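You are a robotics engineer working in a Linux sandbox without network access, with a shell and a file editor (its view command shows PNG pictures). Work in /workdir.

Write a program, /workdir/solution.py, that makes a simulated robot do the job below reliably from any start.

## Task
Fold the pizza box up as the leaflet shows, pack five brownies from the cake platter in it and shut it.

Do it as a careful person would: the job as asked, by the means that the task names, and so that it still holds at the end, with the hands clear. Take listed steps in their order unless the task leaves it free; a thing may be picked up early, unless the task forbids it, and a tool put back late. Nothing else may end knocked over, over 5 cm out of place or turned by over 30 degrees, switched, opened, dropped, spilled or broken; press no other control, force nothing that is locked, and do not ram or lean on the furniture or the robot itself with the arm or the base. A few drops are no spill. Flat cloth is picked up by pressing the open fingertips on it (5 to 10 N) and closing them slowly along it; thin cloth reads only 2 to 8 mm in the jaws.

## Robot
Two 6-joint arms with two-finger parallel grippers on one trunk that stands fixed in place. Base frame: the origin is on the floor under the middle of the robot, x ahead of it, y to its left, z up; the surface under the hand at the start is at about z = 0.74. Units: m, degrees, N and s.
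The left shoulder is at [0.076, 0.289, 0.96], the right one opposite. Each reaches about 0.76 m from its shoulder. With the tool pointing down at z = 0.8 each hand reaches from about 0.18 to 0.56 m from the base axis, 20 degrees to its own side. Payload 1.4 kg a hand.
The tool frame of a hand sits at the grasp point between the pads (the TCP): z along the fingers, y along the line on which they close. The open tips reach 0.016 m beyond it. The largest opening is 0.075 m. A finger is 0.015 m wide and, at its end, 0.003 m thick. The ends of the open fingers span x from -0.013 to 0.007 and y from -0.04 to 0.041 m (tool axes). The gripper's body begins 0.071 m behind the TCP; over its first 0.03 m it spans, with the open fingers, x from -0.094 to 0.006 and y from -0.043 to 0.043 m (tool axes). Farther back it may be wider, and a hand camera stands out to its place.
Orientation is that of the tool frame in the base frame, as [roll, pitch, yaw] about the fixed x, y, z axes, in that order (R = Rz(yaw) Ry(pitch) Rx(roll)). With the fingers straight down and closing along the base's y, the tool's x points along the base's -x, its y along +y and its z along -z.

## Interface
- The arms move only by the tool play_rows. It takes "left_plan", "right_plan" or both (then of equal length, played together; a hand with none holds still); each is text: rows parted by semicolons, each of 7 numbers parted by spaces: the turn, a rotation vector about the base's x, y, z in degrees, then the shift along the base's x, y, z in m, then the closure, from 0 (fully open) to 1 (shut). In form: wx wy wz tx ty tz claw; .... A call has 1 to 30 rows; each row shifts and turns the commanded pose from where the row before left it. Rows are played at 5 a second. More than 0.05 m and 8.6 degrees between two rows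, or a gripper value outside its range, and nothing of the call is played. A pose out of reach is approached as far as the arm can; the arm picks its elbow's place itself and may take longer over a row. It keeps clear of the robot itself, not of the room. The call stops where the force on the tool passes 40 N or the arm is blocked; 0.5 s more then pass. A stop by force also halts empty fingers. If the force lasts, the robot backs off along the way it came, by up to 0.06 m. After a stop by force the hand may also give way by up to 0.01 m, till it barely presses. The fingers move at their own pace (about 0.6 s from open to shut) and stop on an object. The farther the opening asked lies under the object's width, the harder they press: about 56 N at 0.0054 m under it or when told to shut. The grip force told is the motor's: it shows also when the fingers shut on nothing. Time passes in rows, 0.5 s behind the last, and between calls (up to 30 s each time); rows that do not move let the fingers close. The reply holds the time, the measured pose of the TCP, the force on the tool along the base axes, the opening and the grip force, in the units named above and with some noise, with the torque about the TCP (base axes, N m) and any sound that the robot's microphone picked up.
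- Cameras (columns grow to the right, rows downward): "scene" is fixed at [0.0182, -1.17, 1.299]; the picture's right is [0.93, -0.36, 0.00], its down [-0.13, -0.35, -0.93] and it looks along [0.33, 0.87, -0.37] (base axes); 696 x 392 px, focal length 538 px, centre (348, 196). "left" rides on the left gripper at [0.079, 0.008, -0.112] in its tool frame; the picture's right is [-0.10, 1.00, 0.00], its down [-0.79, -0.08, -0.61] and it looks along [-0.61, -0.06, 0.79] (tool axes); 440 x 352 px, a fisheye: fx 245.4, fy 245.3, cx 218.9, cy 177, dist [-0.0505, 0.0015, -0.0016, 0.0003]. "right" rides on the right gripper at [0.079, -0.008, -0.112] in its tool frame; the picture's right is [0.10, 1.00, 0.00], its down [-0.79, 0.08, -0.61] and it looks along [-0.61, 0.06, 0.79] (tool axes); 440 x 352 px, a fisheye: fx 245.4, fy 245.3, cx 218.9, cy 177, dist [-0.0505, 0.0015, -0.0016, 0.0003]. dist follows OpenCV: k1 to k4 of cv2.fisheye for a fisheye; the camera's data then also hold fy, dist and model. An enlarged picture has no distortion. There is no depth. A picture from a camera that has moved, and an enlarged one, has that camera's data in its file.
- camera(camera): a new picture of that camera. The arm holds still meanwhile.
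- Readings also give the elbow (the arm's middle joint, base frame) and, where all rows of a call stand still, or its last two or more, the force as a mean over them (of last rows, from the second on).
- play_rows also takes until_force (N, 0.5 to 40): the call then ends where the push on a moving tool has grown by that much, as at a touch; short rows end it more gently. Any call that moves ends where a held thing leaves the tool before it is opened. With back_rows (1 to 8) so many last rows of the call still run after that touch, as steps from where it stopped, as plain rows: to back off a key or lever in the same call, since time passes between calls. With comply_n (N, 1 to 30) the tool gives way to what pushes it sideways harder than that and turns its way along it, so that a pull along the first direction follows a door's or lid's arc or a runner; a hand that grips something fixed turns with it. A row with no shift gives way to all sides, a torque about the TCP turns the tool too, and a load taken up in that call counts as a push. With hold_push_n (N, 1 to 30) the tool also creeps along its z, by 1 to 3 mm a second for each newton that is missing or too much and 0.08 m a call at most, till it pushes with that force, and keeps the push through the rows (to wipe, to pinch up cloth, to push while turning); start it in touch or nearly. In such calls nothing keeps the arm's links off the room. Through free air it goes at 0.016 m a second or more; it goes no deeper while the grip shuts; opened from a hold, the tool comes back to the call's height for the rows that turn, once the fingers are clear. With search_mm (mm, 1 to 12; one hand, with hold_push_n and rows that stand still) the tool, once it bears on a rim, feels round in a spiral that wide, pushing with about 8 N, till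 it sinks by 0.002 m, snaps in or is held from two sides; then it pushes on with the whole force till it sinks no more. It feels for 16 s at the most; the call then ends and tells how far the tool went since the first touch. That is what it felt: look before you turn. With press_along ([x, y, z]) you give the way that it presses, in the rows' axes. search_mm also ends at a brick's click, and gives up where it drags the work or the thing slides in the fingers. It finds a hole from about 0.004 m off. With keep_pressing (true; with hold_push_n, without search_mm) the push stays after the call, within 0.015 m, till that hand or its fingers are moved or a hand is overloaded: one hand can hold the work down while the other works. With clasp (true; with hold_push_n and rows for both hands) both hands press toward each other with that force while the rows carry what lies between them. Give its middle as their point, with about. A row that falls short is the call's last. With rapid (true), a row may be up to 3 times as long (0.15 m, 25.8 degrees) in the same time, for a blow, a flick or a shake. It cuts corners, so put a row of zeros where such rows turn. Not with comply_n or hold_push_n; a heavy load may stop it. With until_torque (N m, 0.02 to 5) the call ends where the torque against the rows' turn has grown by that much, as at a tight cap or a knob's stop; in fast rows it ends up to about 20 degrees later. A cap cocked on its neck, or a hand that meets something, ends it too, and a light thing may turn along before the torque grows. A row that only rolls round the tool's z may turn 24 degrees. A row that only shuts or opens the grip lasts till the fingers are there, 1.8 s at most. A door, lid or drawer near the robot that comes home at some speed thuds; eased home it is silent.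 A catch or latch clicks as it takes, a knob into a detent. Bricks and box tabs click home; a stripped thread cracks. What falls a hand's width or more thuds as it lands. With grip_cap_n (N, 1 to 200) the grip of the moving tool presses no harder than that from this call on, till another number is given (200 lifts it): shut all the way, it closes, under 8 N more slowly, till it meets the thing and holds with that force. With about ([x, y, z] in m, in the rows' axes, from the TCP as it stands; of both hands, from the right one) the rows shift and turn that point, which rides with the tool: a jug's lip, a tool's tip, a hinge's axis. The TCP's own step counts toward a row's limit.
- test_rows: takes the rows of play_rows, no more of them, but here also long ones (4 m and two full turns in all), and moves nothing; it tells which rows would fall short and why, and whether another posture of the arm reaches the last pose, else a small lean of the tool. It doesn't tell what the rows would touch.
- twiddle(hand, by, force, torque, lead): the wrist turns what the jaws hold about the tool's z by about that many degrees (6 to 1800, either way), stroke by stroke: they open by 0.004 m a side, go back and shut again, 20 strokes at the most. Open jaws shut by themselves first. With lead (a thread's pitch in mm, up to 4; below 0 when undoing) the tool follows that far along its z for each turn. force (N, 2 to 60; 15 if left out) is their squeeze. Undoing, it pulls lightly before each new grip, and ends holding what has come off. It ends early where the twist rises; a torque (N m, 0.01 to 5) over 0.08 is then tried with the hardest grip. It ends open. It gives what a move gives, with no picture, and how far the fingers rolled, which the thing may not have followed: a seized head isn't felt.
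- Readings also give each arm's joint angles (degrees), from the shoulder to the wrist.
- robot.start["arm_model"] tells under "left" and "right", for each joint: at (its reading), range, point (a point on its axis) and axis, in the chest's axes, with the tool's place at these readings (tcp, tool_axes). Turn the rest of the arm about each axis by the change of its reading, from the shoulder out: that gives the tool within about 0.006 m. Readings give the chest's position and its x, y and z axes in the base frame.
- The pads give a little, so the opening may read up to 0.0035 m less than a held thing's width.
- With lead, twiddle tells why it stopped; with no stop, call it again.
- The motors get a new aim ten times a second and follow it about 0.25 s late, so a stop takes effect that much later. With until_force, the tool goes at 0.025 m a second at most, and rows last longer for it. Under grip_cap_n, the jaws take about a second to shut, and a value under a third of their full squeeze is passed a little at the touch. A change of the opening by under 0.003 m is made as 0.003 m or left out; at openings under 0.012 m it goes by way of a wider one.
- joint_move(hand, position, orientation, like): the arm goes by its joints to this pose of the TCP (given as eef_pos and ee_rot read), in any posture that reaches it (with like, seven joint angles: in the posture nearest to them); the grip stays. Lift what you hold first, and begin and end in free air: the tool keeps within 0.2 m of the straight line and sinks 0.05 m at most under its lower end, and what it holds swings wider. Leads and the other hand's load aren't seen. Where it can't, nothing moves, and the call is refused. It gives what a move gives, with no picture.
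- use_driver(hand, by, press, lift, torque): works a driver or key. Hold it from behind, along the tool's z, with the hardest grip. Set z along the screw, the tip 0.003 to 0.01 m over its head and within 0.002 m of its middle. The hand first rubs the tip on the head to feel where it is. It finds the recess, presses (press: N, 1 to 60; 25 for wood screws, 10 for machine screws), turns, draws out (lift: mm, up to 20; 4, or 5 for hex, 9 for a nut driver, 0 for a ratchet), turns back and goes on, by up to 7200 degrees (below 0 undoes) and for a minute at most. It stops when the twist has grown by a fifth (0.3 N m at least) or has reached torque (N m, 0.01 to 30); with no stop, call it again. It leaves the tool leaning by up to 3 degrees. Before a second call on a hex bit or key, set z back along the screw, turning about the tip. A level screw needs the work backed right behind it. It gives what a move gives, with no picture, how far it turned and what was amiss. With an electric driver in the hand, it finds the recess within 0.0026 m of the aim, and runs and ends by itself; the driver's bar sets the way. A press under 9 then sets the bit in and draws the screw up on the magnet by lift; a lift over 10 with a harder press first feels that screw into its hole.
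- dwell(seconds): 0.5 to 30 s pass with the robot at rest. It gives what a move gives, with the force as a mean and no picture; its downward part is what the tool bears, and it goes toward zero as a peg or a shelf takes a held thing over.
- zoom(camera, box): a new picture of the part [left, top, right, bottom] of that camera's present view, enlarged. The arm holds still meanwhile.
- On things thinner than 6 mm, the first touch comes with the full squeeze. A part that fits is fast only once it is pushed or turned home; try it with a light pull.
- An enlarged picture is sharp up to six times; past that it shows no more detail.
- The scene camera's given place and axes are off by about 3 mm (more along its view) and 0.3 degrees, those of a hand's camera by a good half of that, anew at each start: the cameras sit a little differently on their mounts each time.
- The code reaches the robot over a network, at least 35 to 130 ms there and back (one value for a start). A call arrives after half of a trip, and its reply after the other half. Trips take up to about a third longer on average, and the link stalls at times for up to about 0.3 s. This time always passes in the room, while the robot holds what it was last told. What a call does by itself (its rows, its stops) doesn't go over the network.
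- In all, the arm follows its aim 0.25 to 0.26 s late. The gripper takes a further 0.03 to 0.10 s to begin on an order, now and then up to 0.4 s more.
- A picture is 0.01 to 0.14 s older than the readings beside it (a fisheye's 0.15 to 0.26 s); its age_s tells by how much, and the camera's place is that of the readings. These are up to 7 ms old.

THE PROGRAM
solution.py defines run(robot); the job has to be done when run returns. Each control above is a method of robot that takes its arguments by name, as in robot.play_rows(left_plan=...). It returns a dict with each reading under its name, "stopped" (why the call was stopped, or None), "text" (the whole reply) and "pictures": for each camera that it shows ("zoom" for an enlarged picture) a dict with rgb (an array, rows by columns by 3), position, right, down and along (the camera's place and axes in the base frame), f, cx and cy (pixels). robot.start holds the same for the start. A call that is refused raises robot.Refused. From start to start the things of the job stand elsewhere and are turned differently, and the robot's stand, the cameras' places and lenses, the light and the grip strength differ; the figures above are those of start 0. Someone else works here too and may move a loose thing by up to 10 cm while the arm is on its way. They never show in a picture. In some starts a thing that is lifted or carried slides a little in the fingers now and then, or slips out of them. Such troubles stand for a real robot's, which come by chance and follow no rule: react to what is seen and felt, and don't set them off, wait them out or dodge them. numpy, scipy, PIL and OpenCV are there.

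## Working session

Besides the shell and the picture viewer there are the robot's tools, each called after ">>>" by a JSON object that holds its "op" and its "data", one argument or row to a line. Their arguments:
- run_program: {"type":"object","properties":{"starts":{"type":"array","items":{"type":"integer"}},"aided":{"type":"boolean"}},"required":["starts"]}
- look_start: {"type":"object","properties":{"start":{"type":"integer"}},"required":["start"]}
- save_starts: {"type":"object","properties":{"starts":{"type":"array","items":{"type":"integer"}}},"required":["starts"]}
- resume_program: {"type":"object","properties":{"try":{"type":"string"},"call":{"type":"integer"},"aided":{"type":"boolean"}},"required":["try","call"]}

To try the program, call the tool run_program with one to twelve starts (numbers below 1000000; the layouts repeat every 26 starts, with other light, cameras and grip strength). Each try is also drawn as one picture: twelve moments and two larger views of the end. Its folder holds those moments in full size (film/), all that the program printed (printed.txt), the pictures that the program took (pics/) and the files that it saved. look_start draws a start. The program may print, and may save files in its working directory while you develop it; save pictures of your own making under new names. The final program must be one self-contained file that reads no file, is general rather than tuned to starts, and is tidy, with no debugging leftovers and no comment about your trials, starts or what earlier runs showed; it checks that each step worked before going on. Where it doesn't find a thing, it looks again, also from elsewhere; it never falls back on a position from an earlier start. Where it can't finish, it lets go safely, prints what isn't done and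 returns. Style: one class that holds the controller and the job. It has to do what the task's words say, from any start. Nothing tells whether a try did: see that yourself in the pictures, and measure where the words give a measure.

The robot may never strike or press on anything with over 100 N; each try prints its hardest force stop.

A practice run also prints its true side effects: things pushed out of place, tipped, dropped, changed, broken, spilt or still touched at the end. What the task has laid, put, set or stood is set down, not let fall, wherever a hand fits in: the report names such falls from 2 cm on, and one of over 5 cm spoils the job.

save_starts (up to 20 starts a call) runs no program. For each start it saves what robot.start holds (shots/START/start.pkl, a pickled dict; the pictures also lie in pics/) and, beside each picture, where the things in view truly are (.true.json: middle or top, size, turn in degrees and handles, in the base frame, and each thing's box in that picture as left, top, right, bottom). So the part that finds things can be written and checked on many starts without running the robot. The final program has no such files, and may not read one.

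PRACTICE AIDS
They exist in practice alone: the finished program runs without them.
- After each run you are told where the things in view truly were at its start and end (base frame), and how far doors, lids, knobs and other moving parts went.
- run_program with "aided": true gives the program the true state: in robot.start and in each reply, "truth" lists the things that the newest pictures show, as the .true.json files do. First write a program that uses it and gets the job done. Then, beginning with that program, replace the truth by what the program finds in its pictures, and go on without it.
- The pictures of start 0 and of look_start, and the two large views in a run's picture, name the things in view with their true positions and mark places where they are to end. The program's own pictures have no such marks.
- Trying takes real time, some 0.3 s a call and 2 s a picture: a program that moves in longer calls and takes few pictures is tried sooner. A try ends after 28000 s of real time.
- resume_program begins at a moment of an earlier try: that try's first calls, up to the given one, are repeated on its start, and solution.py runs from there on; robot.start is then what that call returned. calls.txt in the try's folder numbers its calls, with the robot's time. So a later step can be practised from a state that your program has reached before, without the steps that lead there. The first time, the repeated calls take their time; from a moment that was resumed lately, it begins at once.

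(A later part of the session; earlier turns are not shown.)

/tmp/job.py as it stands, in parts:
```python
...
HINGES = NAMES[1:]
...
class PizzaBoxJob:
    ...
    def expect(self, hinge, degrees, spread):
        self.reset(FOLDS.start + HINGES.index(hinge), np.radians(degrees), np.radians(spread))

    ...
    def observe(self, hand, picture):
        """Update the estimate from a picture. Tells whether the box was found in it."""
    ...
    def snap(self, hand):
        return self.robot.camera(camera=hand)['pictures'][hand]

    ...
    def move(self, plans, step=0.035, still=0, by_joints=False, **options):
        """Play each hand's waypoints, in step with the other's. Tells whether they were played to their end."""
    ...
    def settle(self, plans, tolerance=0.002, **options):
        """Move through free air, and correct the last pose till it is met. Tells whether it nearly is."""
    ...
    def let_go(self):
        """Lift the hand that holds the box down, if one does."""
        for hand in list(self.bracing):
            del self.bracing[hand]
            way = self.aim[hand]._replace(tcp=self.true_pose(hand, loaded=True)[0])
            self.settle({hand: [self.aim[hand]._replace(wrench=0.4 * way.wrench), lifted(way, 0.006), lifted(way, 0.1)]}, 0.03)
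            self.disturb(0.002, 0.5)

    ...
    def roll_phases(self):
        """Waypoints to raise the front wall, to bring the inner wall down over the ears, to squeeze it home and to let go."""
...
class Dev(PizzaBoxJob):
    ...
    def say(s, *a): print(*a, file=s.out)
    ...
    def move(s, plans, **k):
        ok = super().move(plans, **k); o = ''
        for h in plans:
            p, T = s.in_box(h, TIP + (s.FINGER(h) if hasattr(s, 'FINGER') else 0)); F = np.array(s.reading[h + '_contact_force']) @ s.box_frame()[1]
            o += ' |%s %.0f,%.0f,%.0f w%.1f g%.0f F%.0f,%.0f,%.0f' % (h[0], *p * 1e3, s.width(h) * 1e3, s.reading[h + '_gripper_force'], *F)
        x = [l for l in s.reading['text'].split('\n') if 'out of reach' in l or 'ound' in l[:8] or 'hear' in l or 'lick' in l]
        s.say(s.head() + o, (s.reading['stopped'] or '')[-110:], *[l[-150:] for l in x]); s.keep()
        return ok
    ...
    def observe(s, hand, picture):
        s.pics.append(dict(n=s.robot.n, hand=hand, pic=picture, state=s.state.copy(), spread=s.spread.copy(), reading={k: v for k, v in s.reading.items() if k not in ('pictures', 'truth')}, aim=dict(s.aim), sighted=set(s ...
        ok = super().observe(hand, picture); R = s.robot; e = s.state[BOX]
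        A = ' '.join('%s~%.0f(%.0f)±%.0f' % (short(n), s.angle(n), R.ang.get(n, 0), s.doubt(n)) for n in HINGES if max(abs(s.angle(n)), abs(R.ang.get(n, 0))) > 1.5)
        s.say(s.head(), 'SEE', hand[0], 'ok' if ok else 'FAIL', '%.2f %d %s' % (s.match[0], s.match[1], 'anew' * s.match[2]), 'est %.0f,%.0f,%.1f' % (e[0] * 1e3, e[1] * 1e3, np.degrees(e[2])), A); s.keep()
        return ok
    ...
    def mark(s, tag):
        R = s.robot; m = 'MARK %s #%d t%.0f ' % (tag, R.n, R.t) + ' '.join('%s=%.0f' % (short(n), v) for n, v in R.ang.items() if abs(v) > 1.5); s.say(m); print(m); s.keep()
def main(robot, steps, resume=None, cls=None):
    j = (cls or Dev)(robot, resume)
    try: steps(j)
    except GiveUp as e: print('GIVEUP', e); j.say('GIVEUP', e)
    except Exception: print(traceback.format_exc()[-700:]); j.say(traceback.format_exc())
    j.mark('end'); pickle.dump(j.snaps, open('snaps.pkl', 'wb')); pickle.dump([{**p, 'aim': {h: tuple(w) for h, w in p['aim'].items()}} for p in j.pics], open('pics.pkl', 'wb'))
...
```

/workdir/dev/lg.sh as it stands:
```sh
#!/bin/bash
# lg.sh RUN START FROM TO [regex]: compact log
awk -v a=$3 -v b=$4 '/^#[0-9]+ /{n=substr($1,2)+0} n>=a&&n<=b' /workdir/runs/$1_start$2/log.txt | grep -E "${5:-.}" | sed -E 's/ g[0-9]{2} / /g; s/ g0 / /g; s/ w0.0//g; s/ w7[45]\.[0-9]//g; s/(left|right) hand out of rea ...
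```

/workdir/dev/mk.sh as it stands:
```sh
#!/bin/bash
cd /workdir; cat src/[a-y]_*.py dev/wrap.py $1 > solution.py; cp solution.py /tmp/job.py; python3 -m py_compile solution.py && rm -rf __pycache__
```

```bash
cd /workdir; dev/lg.sh 043 1 191 300 '^#|MARK'; grep -m1 "^z" runs/043_start1/log.txt
```

```text
#191 steps B372,-3,0.0 WT=15 IW=65 FW=92 nBE=71 nFE=100 fFE=103 fBE=78 nS=77 |l -19,77,50 w48.9 g3 F-1,0,9 
#192 steps WT=16 IW=69 FW=91 nFE=99 |l -19,78,48 w48.9 g3 F-1,-2,8 
#193 steps WT=17 IW=72 nFE=98 fFE=102 nS=78 |l -18,79,47 w48.9 g2 F-1,-1,8 
#194 steps WT=18 IW=73 FW=90 nFE=97 fFE=101 |l -18,80,46 w48.9 g2 F0,-1,7 
#195 steps WT=20 |l -18,80,45 w48.9 g2 F-0,-2,7 
#196 steps nS=79 |l -18,81,44 w48.9 g2 F-0,-1,7 
#197 steps IW=78 FW=92 nFE=100 fFE=104 nS=81 |l -18,78,41 w49.1 g4 F-0,-2,14 
#198 steps IW=82 |l -17,79,38 w49.1 g5 F1,-3,12 
#199 steps IW=85 nFE=98 fFE=103 nS=82 |l -18,80,36 w49.1 g4 F-0,-4,11 
#200 steps FW=89 WT=31 IW=106 nFE=89 fFE=89 nS=84 |l -18,92,20 w48.9 g3 F1,-5,5 
#201 steps IW=97 WT=28 FW=88 nS=84 |l -20,80,31 w40.2 g2 F-1,2,-0 
#202 steps IW=109 WT=30 FW=89 |l -21,84,30 w29.2 F-3,4,4 
#203 steps WT=40 IW=116 nS=86 |l -20,88,29 w19.2 F-1,4,7 
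#204 steps WT=54 IW=124 FW=91 nS=87 |l -19,93,29 w8.6 F-0,2,7 
#205 steps IW=69 WT=24 FW=52 nFE=79 nS=78 fFE=79 |l -19,98,99 w26.5 F-0,-1,-0 
MARK rolled #205 IW=69 WT=24 FW=52 fFE=79 nFE=79 nBE=71 fBE=78 fS=78 nS=78
#206 steps SEE l ok 0.84 164 est 359,-3,-0.5 FW~52(52)±1 WT~24(24)±1 IW~69(69)±1 fS~78(78)±1 fFE~79(79)±2 fBE~79(78)±1 nS~78(78)±1 nFE~79(79)±1 nBE~71
#207 let_go |r -28,-84,102 F1,0,0 
#208 steps SEE r ok 0.96 179 est 359,-4,-0.7 FW~51(52)±1 WT~24(24)±2 IW~68(69)±2 fS~78(78)±1 fFE~79(79)±2 fBE~80(78)±2 nS~78(78)±1 nFE~79(79)±2 nBE~71
MARK end #208 IW=69 WT=24 FW=52 fFE=79 nFE=79 nBE=71 fBE=78 fS=78 nS=78
z 0.06384960156028796 {'wall top': 14.7, 'inner wall': 65.1, 'front wall': 92.4, 'near back ear': 71.3, 'back wall': 0.0, 'near front ear': 100.1, 'far front ear': 103.3, 'far back ear': 78.5, 'near side': 76.9}
```

```bash
cd /workdir
cat > /tmp/e.py <<'E'
def truth(j,*names,sp=1.5):
    for h in names or HINGES: j.expect(h,j.robot.ang.get(h,0),sp)
def steps(j):
    inner=partial(j.wall_way,-1); outer=partial(j.wall_way,1)
    def go(tag,ways,**k):
        j.move({'left':ways},**{'step':0.008,'still':2,**k}); t=j.reading['text']; j.say(tag,[l for l in t.split('\n') if ':' not in l[:28] or 'ound' in l][:3])
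        return 'lick' in t
    ok=(go('V1a',[outer(101,29,0,13,3,-3)]) or go('V1b',[outer(101,8,0,13,3,-9)]) or go('V1c',[outer(101,8,0,10,3,-9,10)],grip_cap_n=10,still=6)
     or go('V2a',[outer(101,10,0,18,3,0),outer(101,38,0,18,3,5),outer(101,38,0,18,3,0)]) or go('V2b',[outer(101,36,0,10,3,0,10)],still=8) or go('V2c',[outer(101,25,0,10,3,-22,10)],still=5)
     or go('V2d',[outer(101,15,0,10,3,-22,10)],still=5,grip_cap_n=20)
     or go('V3a',[outer(101,28,0,22,3,0),outer(101,28,30,22,3,0)],grip_cap_n=200) or go('V3b',[outer(101,26,30,17,3,-18)]) or go('V3c',[outer(101,24,15,13,3,-18)]) or go('V3d',[outer(101,22,0,10,3,-18,2)]))
    go('sq',[outer(101,20,0,10,3,-8,10)],grip_cap_n=200,still=4)
    j.settle({'left': j.roll_phases()[-1]}, 0.03); j.mark('rolled')
    truth(j); j.observe('left',j.snap('left')); j.let_go(); j.observe('right',j.snap('right'))
def run(robot): main(robot,steps,'043')
E
dev/mk.sh /tmp/e.py
```

```text
(no output)
```

>>> {"op": "resume_program", "data": {
  "try": "043_start1",
  "call": 204,
  "aided": true
}}

```text
start 1: the program ran to its end; ended at 371 s after 16 calls; force stops 0; side effects: none; picture: runs/044_start1/film.png
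truly, at the start (base frame, m): pizza box middle [0.325, -0.022, 0.741], turned 175.0 degrees; brownie middle [0.565, 0.005, 0.757], turned -91.0 degrees; pizza box inside top [0.325, -0.024, 0.743], turned 175.0 degrees; brownie middle [0.564, 0.083, 0.757], turned -92.0 degrees; brownie middle [0.566, -0.072, 0.757], turned -88.0 degrees; brownie middle [0.566, 0.16, 0.757], turned -87.0 degrees; brownie middle [0.565, -0.15, 0.757], turned -87.0 degrees; pizza box inner wall middle [0.341, 0.162, 0.741], turned to 0.0 degrees (shut 90.0, open 0.0); pizza box wall top middle [0.338, 0.133, 0.741], turned to -0.0 degrees (shut 90.0, open 0.0); pizza box front wall middle [0.336, 0.105, 0.741], turned to -0.0 degrees (shut 90.0, open 0.0); pizza box left front ear middle [0.457, 0.094, 0.741], turned to -0.0 degrees (shut 90.0, open 0.0); pizza box right front ear middle [0.214, 0.115, 0.741], turned to -0.0 degrees (shut 90.0, open 0.0); pizza box back wall middle [0.314, -0.149, 0.741], turned to -0.0 degrees (shut 90.0, open 0.0); pizza box lid middle [0.304, -0.27, 0.741], turned to 0.0 degrees (shut 90.0, open 0.0); pizza box right back ear middle [0.193, -0.138, 0.741], turned to 0.0 degrees (shut 90.0, open 0.0); pizza box left back ear middle [0.436, -0.159, 0.741], turned to 0.0 degrees (shut 90.0, open 0.0)
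truly, at the end (base frame, m): pizza box middle [0.373, -0.003, 0.741], turned 180.0 degrees; brownie middle [0.565, 0.005, 0.757], turned -91.0 degrees; pizza box inside top [0.373, -0.005, 0.743], turned 180.0 degrees; brownie middle [0.564, 0.083, 0.757], turned -92.0 degrees; brownie middle [0.566, -0.072, 0.757], turned -88.0 degrees; brownie middle [0.566, 0.16, 0.757], turned -87.0 degrees; brownie middle [0.565, -0.15, 0.757], turned -87.0 degrees; pizza box inner wall middle [0.373, 0.107, 0.799], turned to 71.5 degrees (shut 90.0, open 0.0); pizza box wall top middle [0.373, 0.13, 0.785], turned to 33.0 degrees (shut 90.0, open 0.0); pizza box front wall middle [0.373, 0.114, 0.762], turned to 52.3 degrees (shut 90.0, open 0.0); pizza box right back ear middle [0.297, -0.11, 0.772], turned to 71.3 degrees (shut 90.0, open 0.0); pizza box right front ear middle [0.299, 0.101, 0.772], turned to 78.7 degrees (shut 90.0, open 0.0); pizza box left front ear middle [0.447, 0.101, 0.772], turned to 79.0 degrees (shut 90.0, open 0.0); pizza box back wall middle [0.372, -0.13, 0.742], turned to 0.0 degrees (shut 90.0, open 0.0); pizza box left back ear middle [0.447, -0.107, 0.772], turned to 78.5 degrees (shut 90.0, open 0.0); pizza box right side middle [0.271, -0.003, 0.767], turned to 78.4 degrees (shut 90.0, open 0.0)
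truly, parts that move: pizza box inner wall turns from 90 (shut) to 0 (open) degrees: 0 at the start, 0 to 123.6 on the way, 71.5 at the end; pizza box wall top turns from 90 (shut) to 0 (open) degrees: -0 at the start, -0 to 60 on the way, 33 at the end; pizza box front wall turns from 90 (shut) to 0 (open) degrees: -0 at the start, -0 to 92.5 on the way, 52.3 at the end; pizza box left front ear turns from 90 (shut) to 0 (open) degrees: -0 at the start, -0 to 104.2 on the way, 79 at the end; pizza box right front ear turns from 90 (shut) to 0 (open) degrees: -0 at the start, -0 to 100.1 on the way, 78.7 at the end; pizza box back wall turns from 90 (shut) to 0 (open) degrees: -0 at the start, -0 to 5.7 on the way, 0 at the end; pizza box lid turns from 90 (shut) to 0 (open) degrees: 0 at the start, 0 to 0 on the way, 0 at the end; pizza box right back ear turns from 90 (shut) to 0 (open) degrees: 0 at the start, 0 to 71.3 on the way, 71.3 at the end
MARK rolled #217 t369 IW=72 WT=33 FW=52 fFE=79 nFE=79 nBE=71 fBE=78 fS=78 nS=78
MARK end #220 t371 IW=72 WT=33 FW=52 fFE=79 nFE=79 nBE=71 fBE=78 fS=78 nS=78
```

```bash
cd /workdir; dev/lg.sh 044 1 205 300 | grep -v "\[\]"
```

```text
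#205 go B372,-3,0.0 WT=45 IW=122 FW=90 nBE=71 nFE=90 fFE=90 fBE=78 nS=87 |l -19,91,28 w14.0 g6 F-1,4,1 
V1a ["left joints allow a turn about the tool's z of: [160.0, -80.0]"]
#206 go WT=52 |l -19,91,8 w13.8 g6 F0,3,8 
V1b ["left joints allow a turn about the tool's z of: [160.0, -80.0]"]
#207 go WT=58 |l -19,93,6 w8.6 F-0,1,7 
V1c ["left joints allow a turn about the tool's z of: [160.0, -80.0]"]
#208 go B373,-4,0.0 tilt6 IW=118 WT=48 BW=6 |l -20,86,36 w18.1 g3 F-1,2,-2 
V2a ["left joints allow a turn about the tool's z of: [160.0, -80.0]"]
#209 go B373,-3,0.0 tilt4 IW=121 WT=52 BW=4 |l -18,89,33 w12.2 g6 F0,1,1 
V2b ["left joints allow a turn about the tool's z of: [160.0, -80.0]"]
#210 go B373,-3,0.0 WT=59 BW=0 |l -19,93,16 w8.4 F-1,2,18 
V2c ["left joints allow a turn about the tool's z of: [160.0, -80.0]"]
#211 go IW=120 |l -19,92,16 w8.4 F-2,1,24 
V2d ["left joints allow a turn about the tool's z of: [160.0, -80.0]"]
#212 go FW=89 WT=42 IW=114 |l -18,90,27 w21.9 F1,-3,-0 
V3a ["left joints allow a turn about the tool's z of: [150.0, -90.0]"]
#213 go |l -17,89,27 w21.9 F1,-3,20 
V3b ["left joints allow a turn about the tool's z of: [140.0, -100.0]"]
#214 go IW=117 WT=52 |l -19,90,26 w14.9 F-1,1,19 
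V3c ["left joints allow a turn about the tool's z of: [150.0, -90.0]"]
#215 go IW=120 FW=90 WT=60 |l -19,93,23 w8.9 F-1,3,17 
V3d ["left joints allow a turn about the tool's z of: [160.0, -80.0]"]
#216 go |l -20,93,23 w8.4 F-1,2,11 
sq ["left joints allow a turn about the tool's z of: [160.0, -80.0]"]
#217 steps IW=72 WT=33 FW=52 nFE=79 nS=78 fFE=79 |l -16,97,100 w27.3 F0,-0,-1 
MARK rolled #217 IW=72 WT=33 FW=52 fFE=79 nFE=79 nBE=71 fBE=78 fS=78 nS=78
#218 steps SEE l ok 0.84 172 est 359,-3,-0.5 FW~53(52)±1 WT~34(33)±1 IW~72(72)±1 fS~78(78)±1 fFE~79(79)±2 fBE~79(78)±1 nS~79(78)±1 nFE~79(79)±1 nBE~71
#219 let_go |r -30,-86,101 F1,0,-0 
#220 steps SEE r ok 0.97 199 est 360,-4,-0.8 FW~52(52)±1 WT~34(33)±2 IW~72(72)±2 fS~78(78)±1 fFE~79(79)±2 fBE~80(78)±1 nS~78(78)±1 nFE~79(79)±2 nBE~71
MARK end #220 IW=72 WT=33 FW=52 fFE=79 nFE=79 nBE=71 fBE=78 fS=78 nS=78
```

```bash
cd /workdir; ls runs | tail -3; wc -l src/*; grep -il "click" runs/04*/log.txt runs/04*/calls.txt; tail -5 runs/044_start1/calls.txt | cut -c1-200
```

```text
042_start1
043_start1
044_start1
  310 src/a_head.py
  233 src/b_see.py
  183 src/c_move.py
  182 src/d_job.py
  160 src/e_two.py
   58 src/f_wall.py
 1126 total
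216 367.6 s play_rows
217 369.1 s play_rows
218 369.1 s camera
219 371.2 s play_rows
220 371.3 s camera
```

```bash
cd /workdir; ls src dev; wc -l src/*.py
```

```text
dev:
cal1.pkl
cal1.py
cal2.py
cal20.pkl
cal3.py
exp0.py
fake.py
flap.py
kin0.py
ko.py
leaflet.png
lg.sh
lib0.py
lib1.py
lib2.py
mk.sh
mont.py
old
pinch0.py
show.py
snap.py
stitch.py
strokes.py
top.png
vis0.py
wrap.py

src:
a_head.py
b_see.py
c_move.py
d_job.py
e_two.py
f_wall.py
  310 src/a_head.py
  233 src/b_see.py
  183 src/c_move.py
  182 src/d_job.py
  160 src/e_two.py
   58 src/f_wall.py
 1126 total
```

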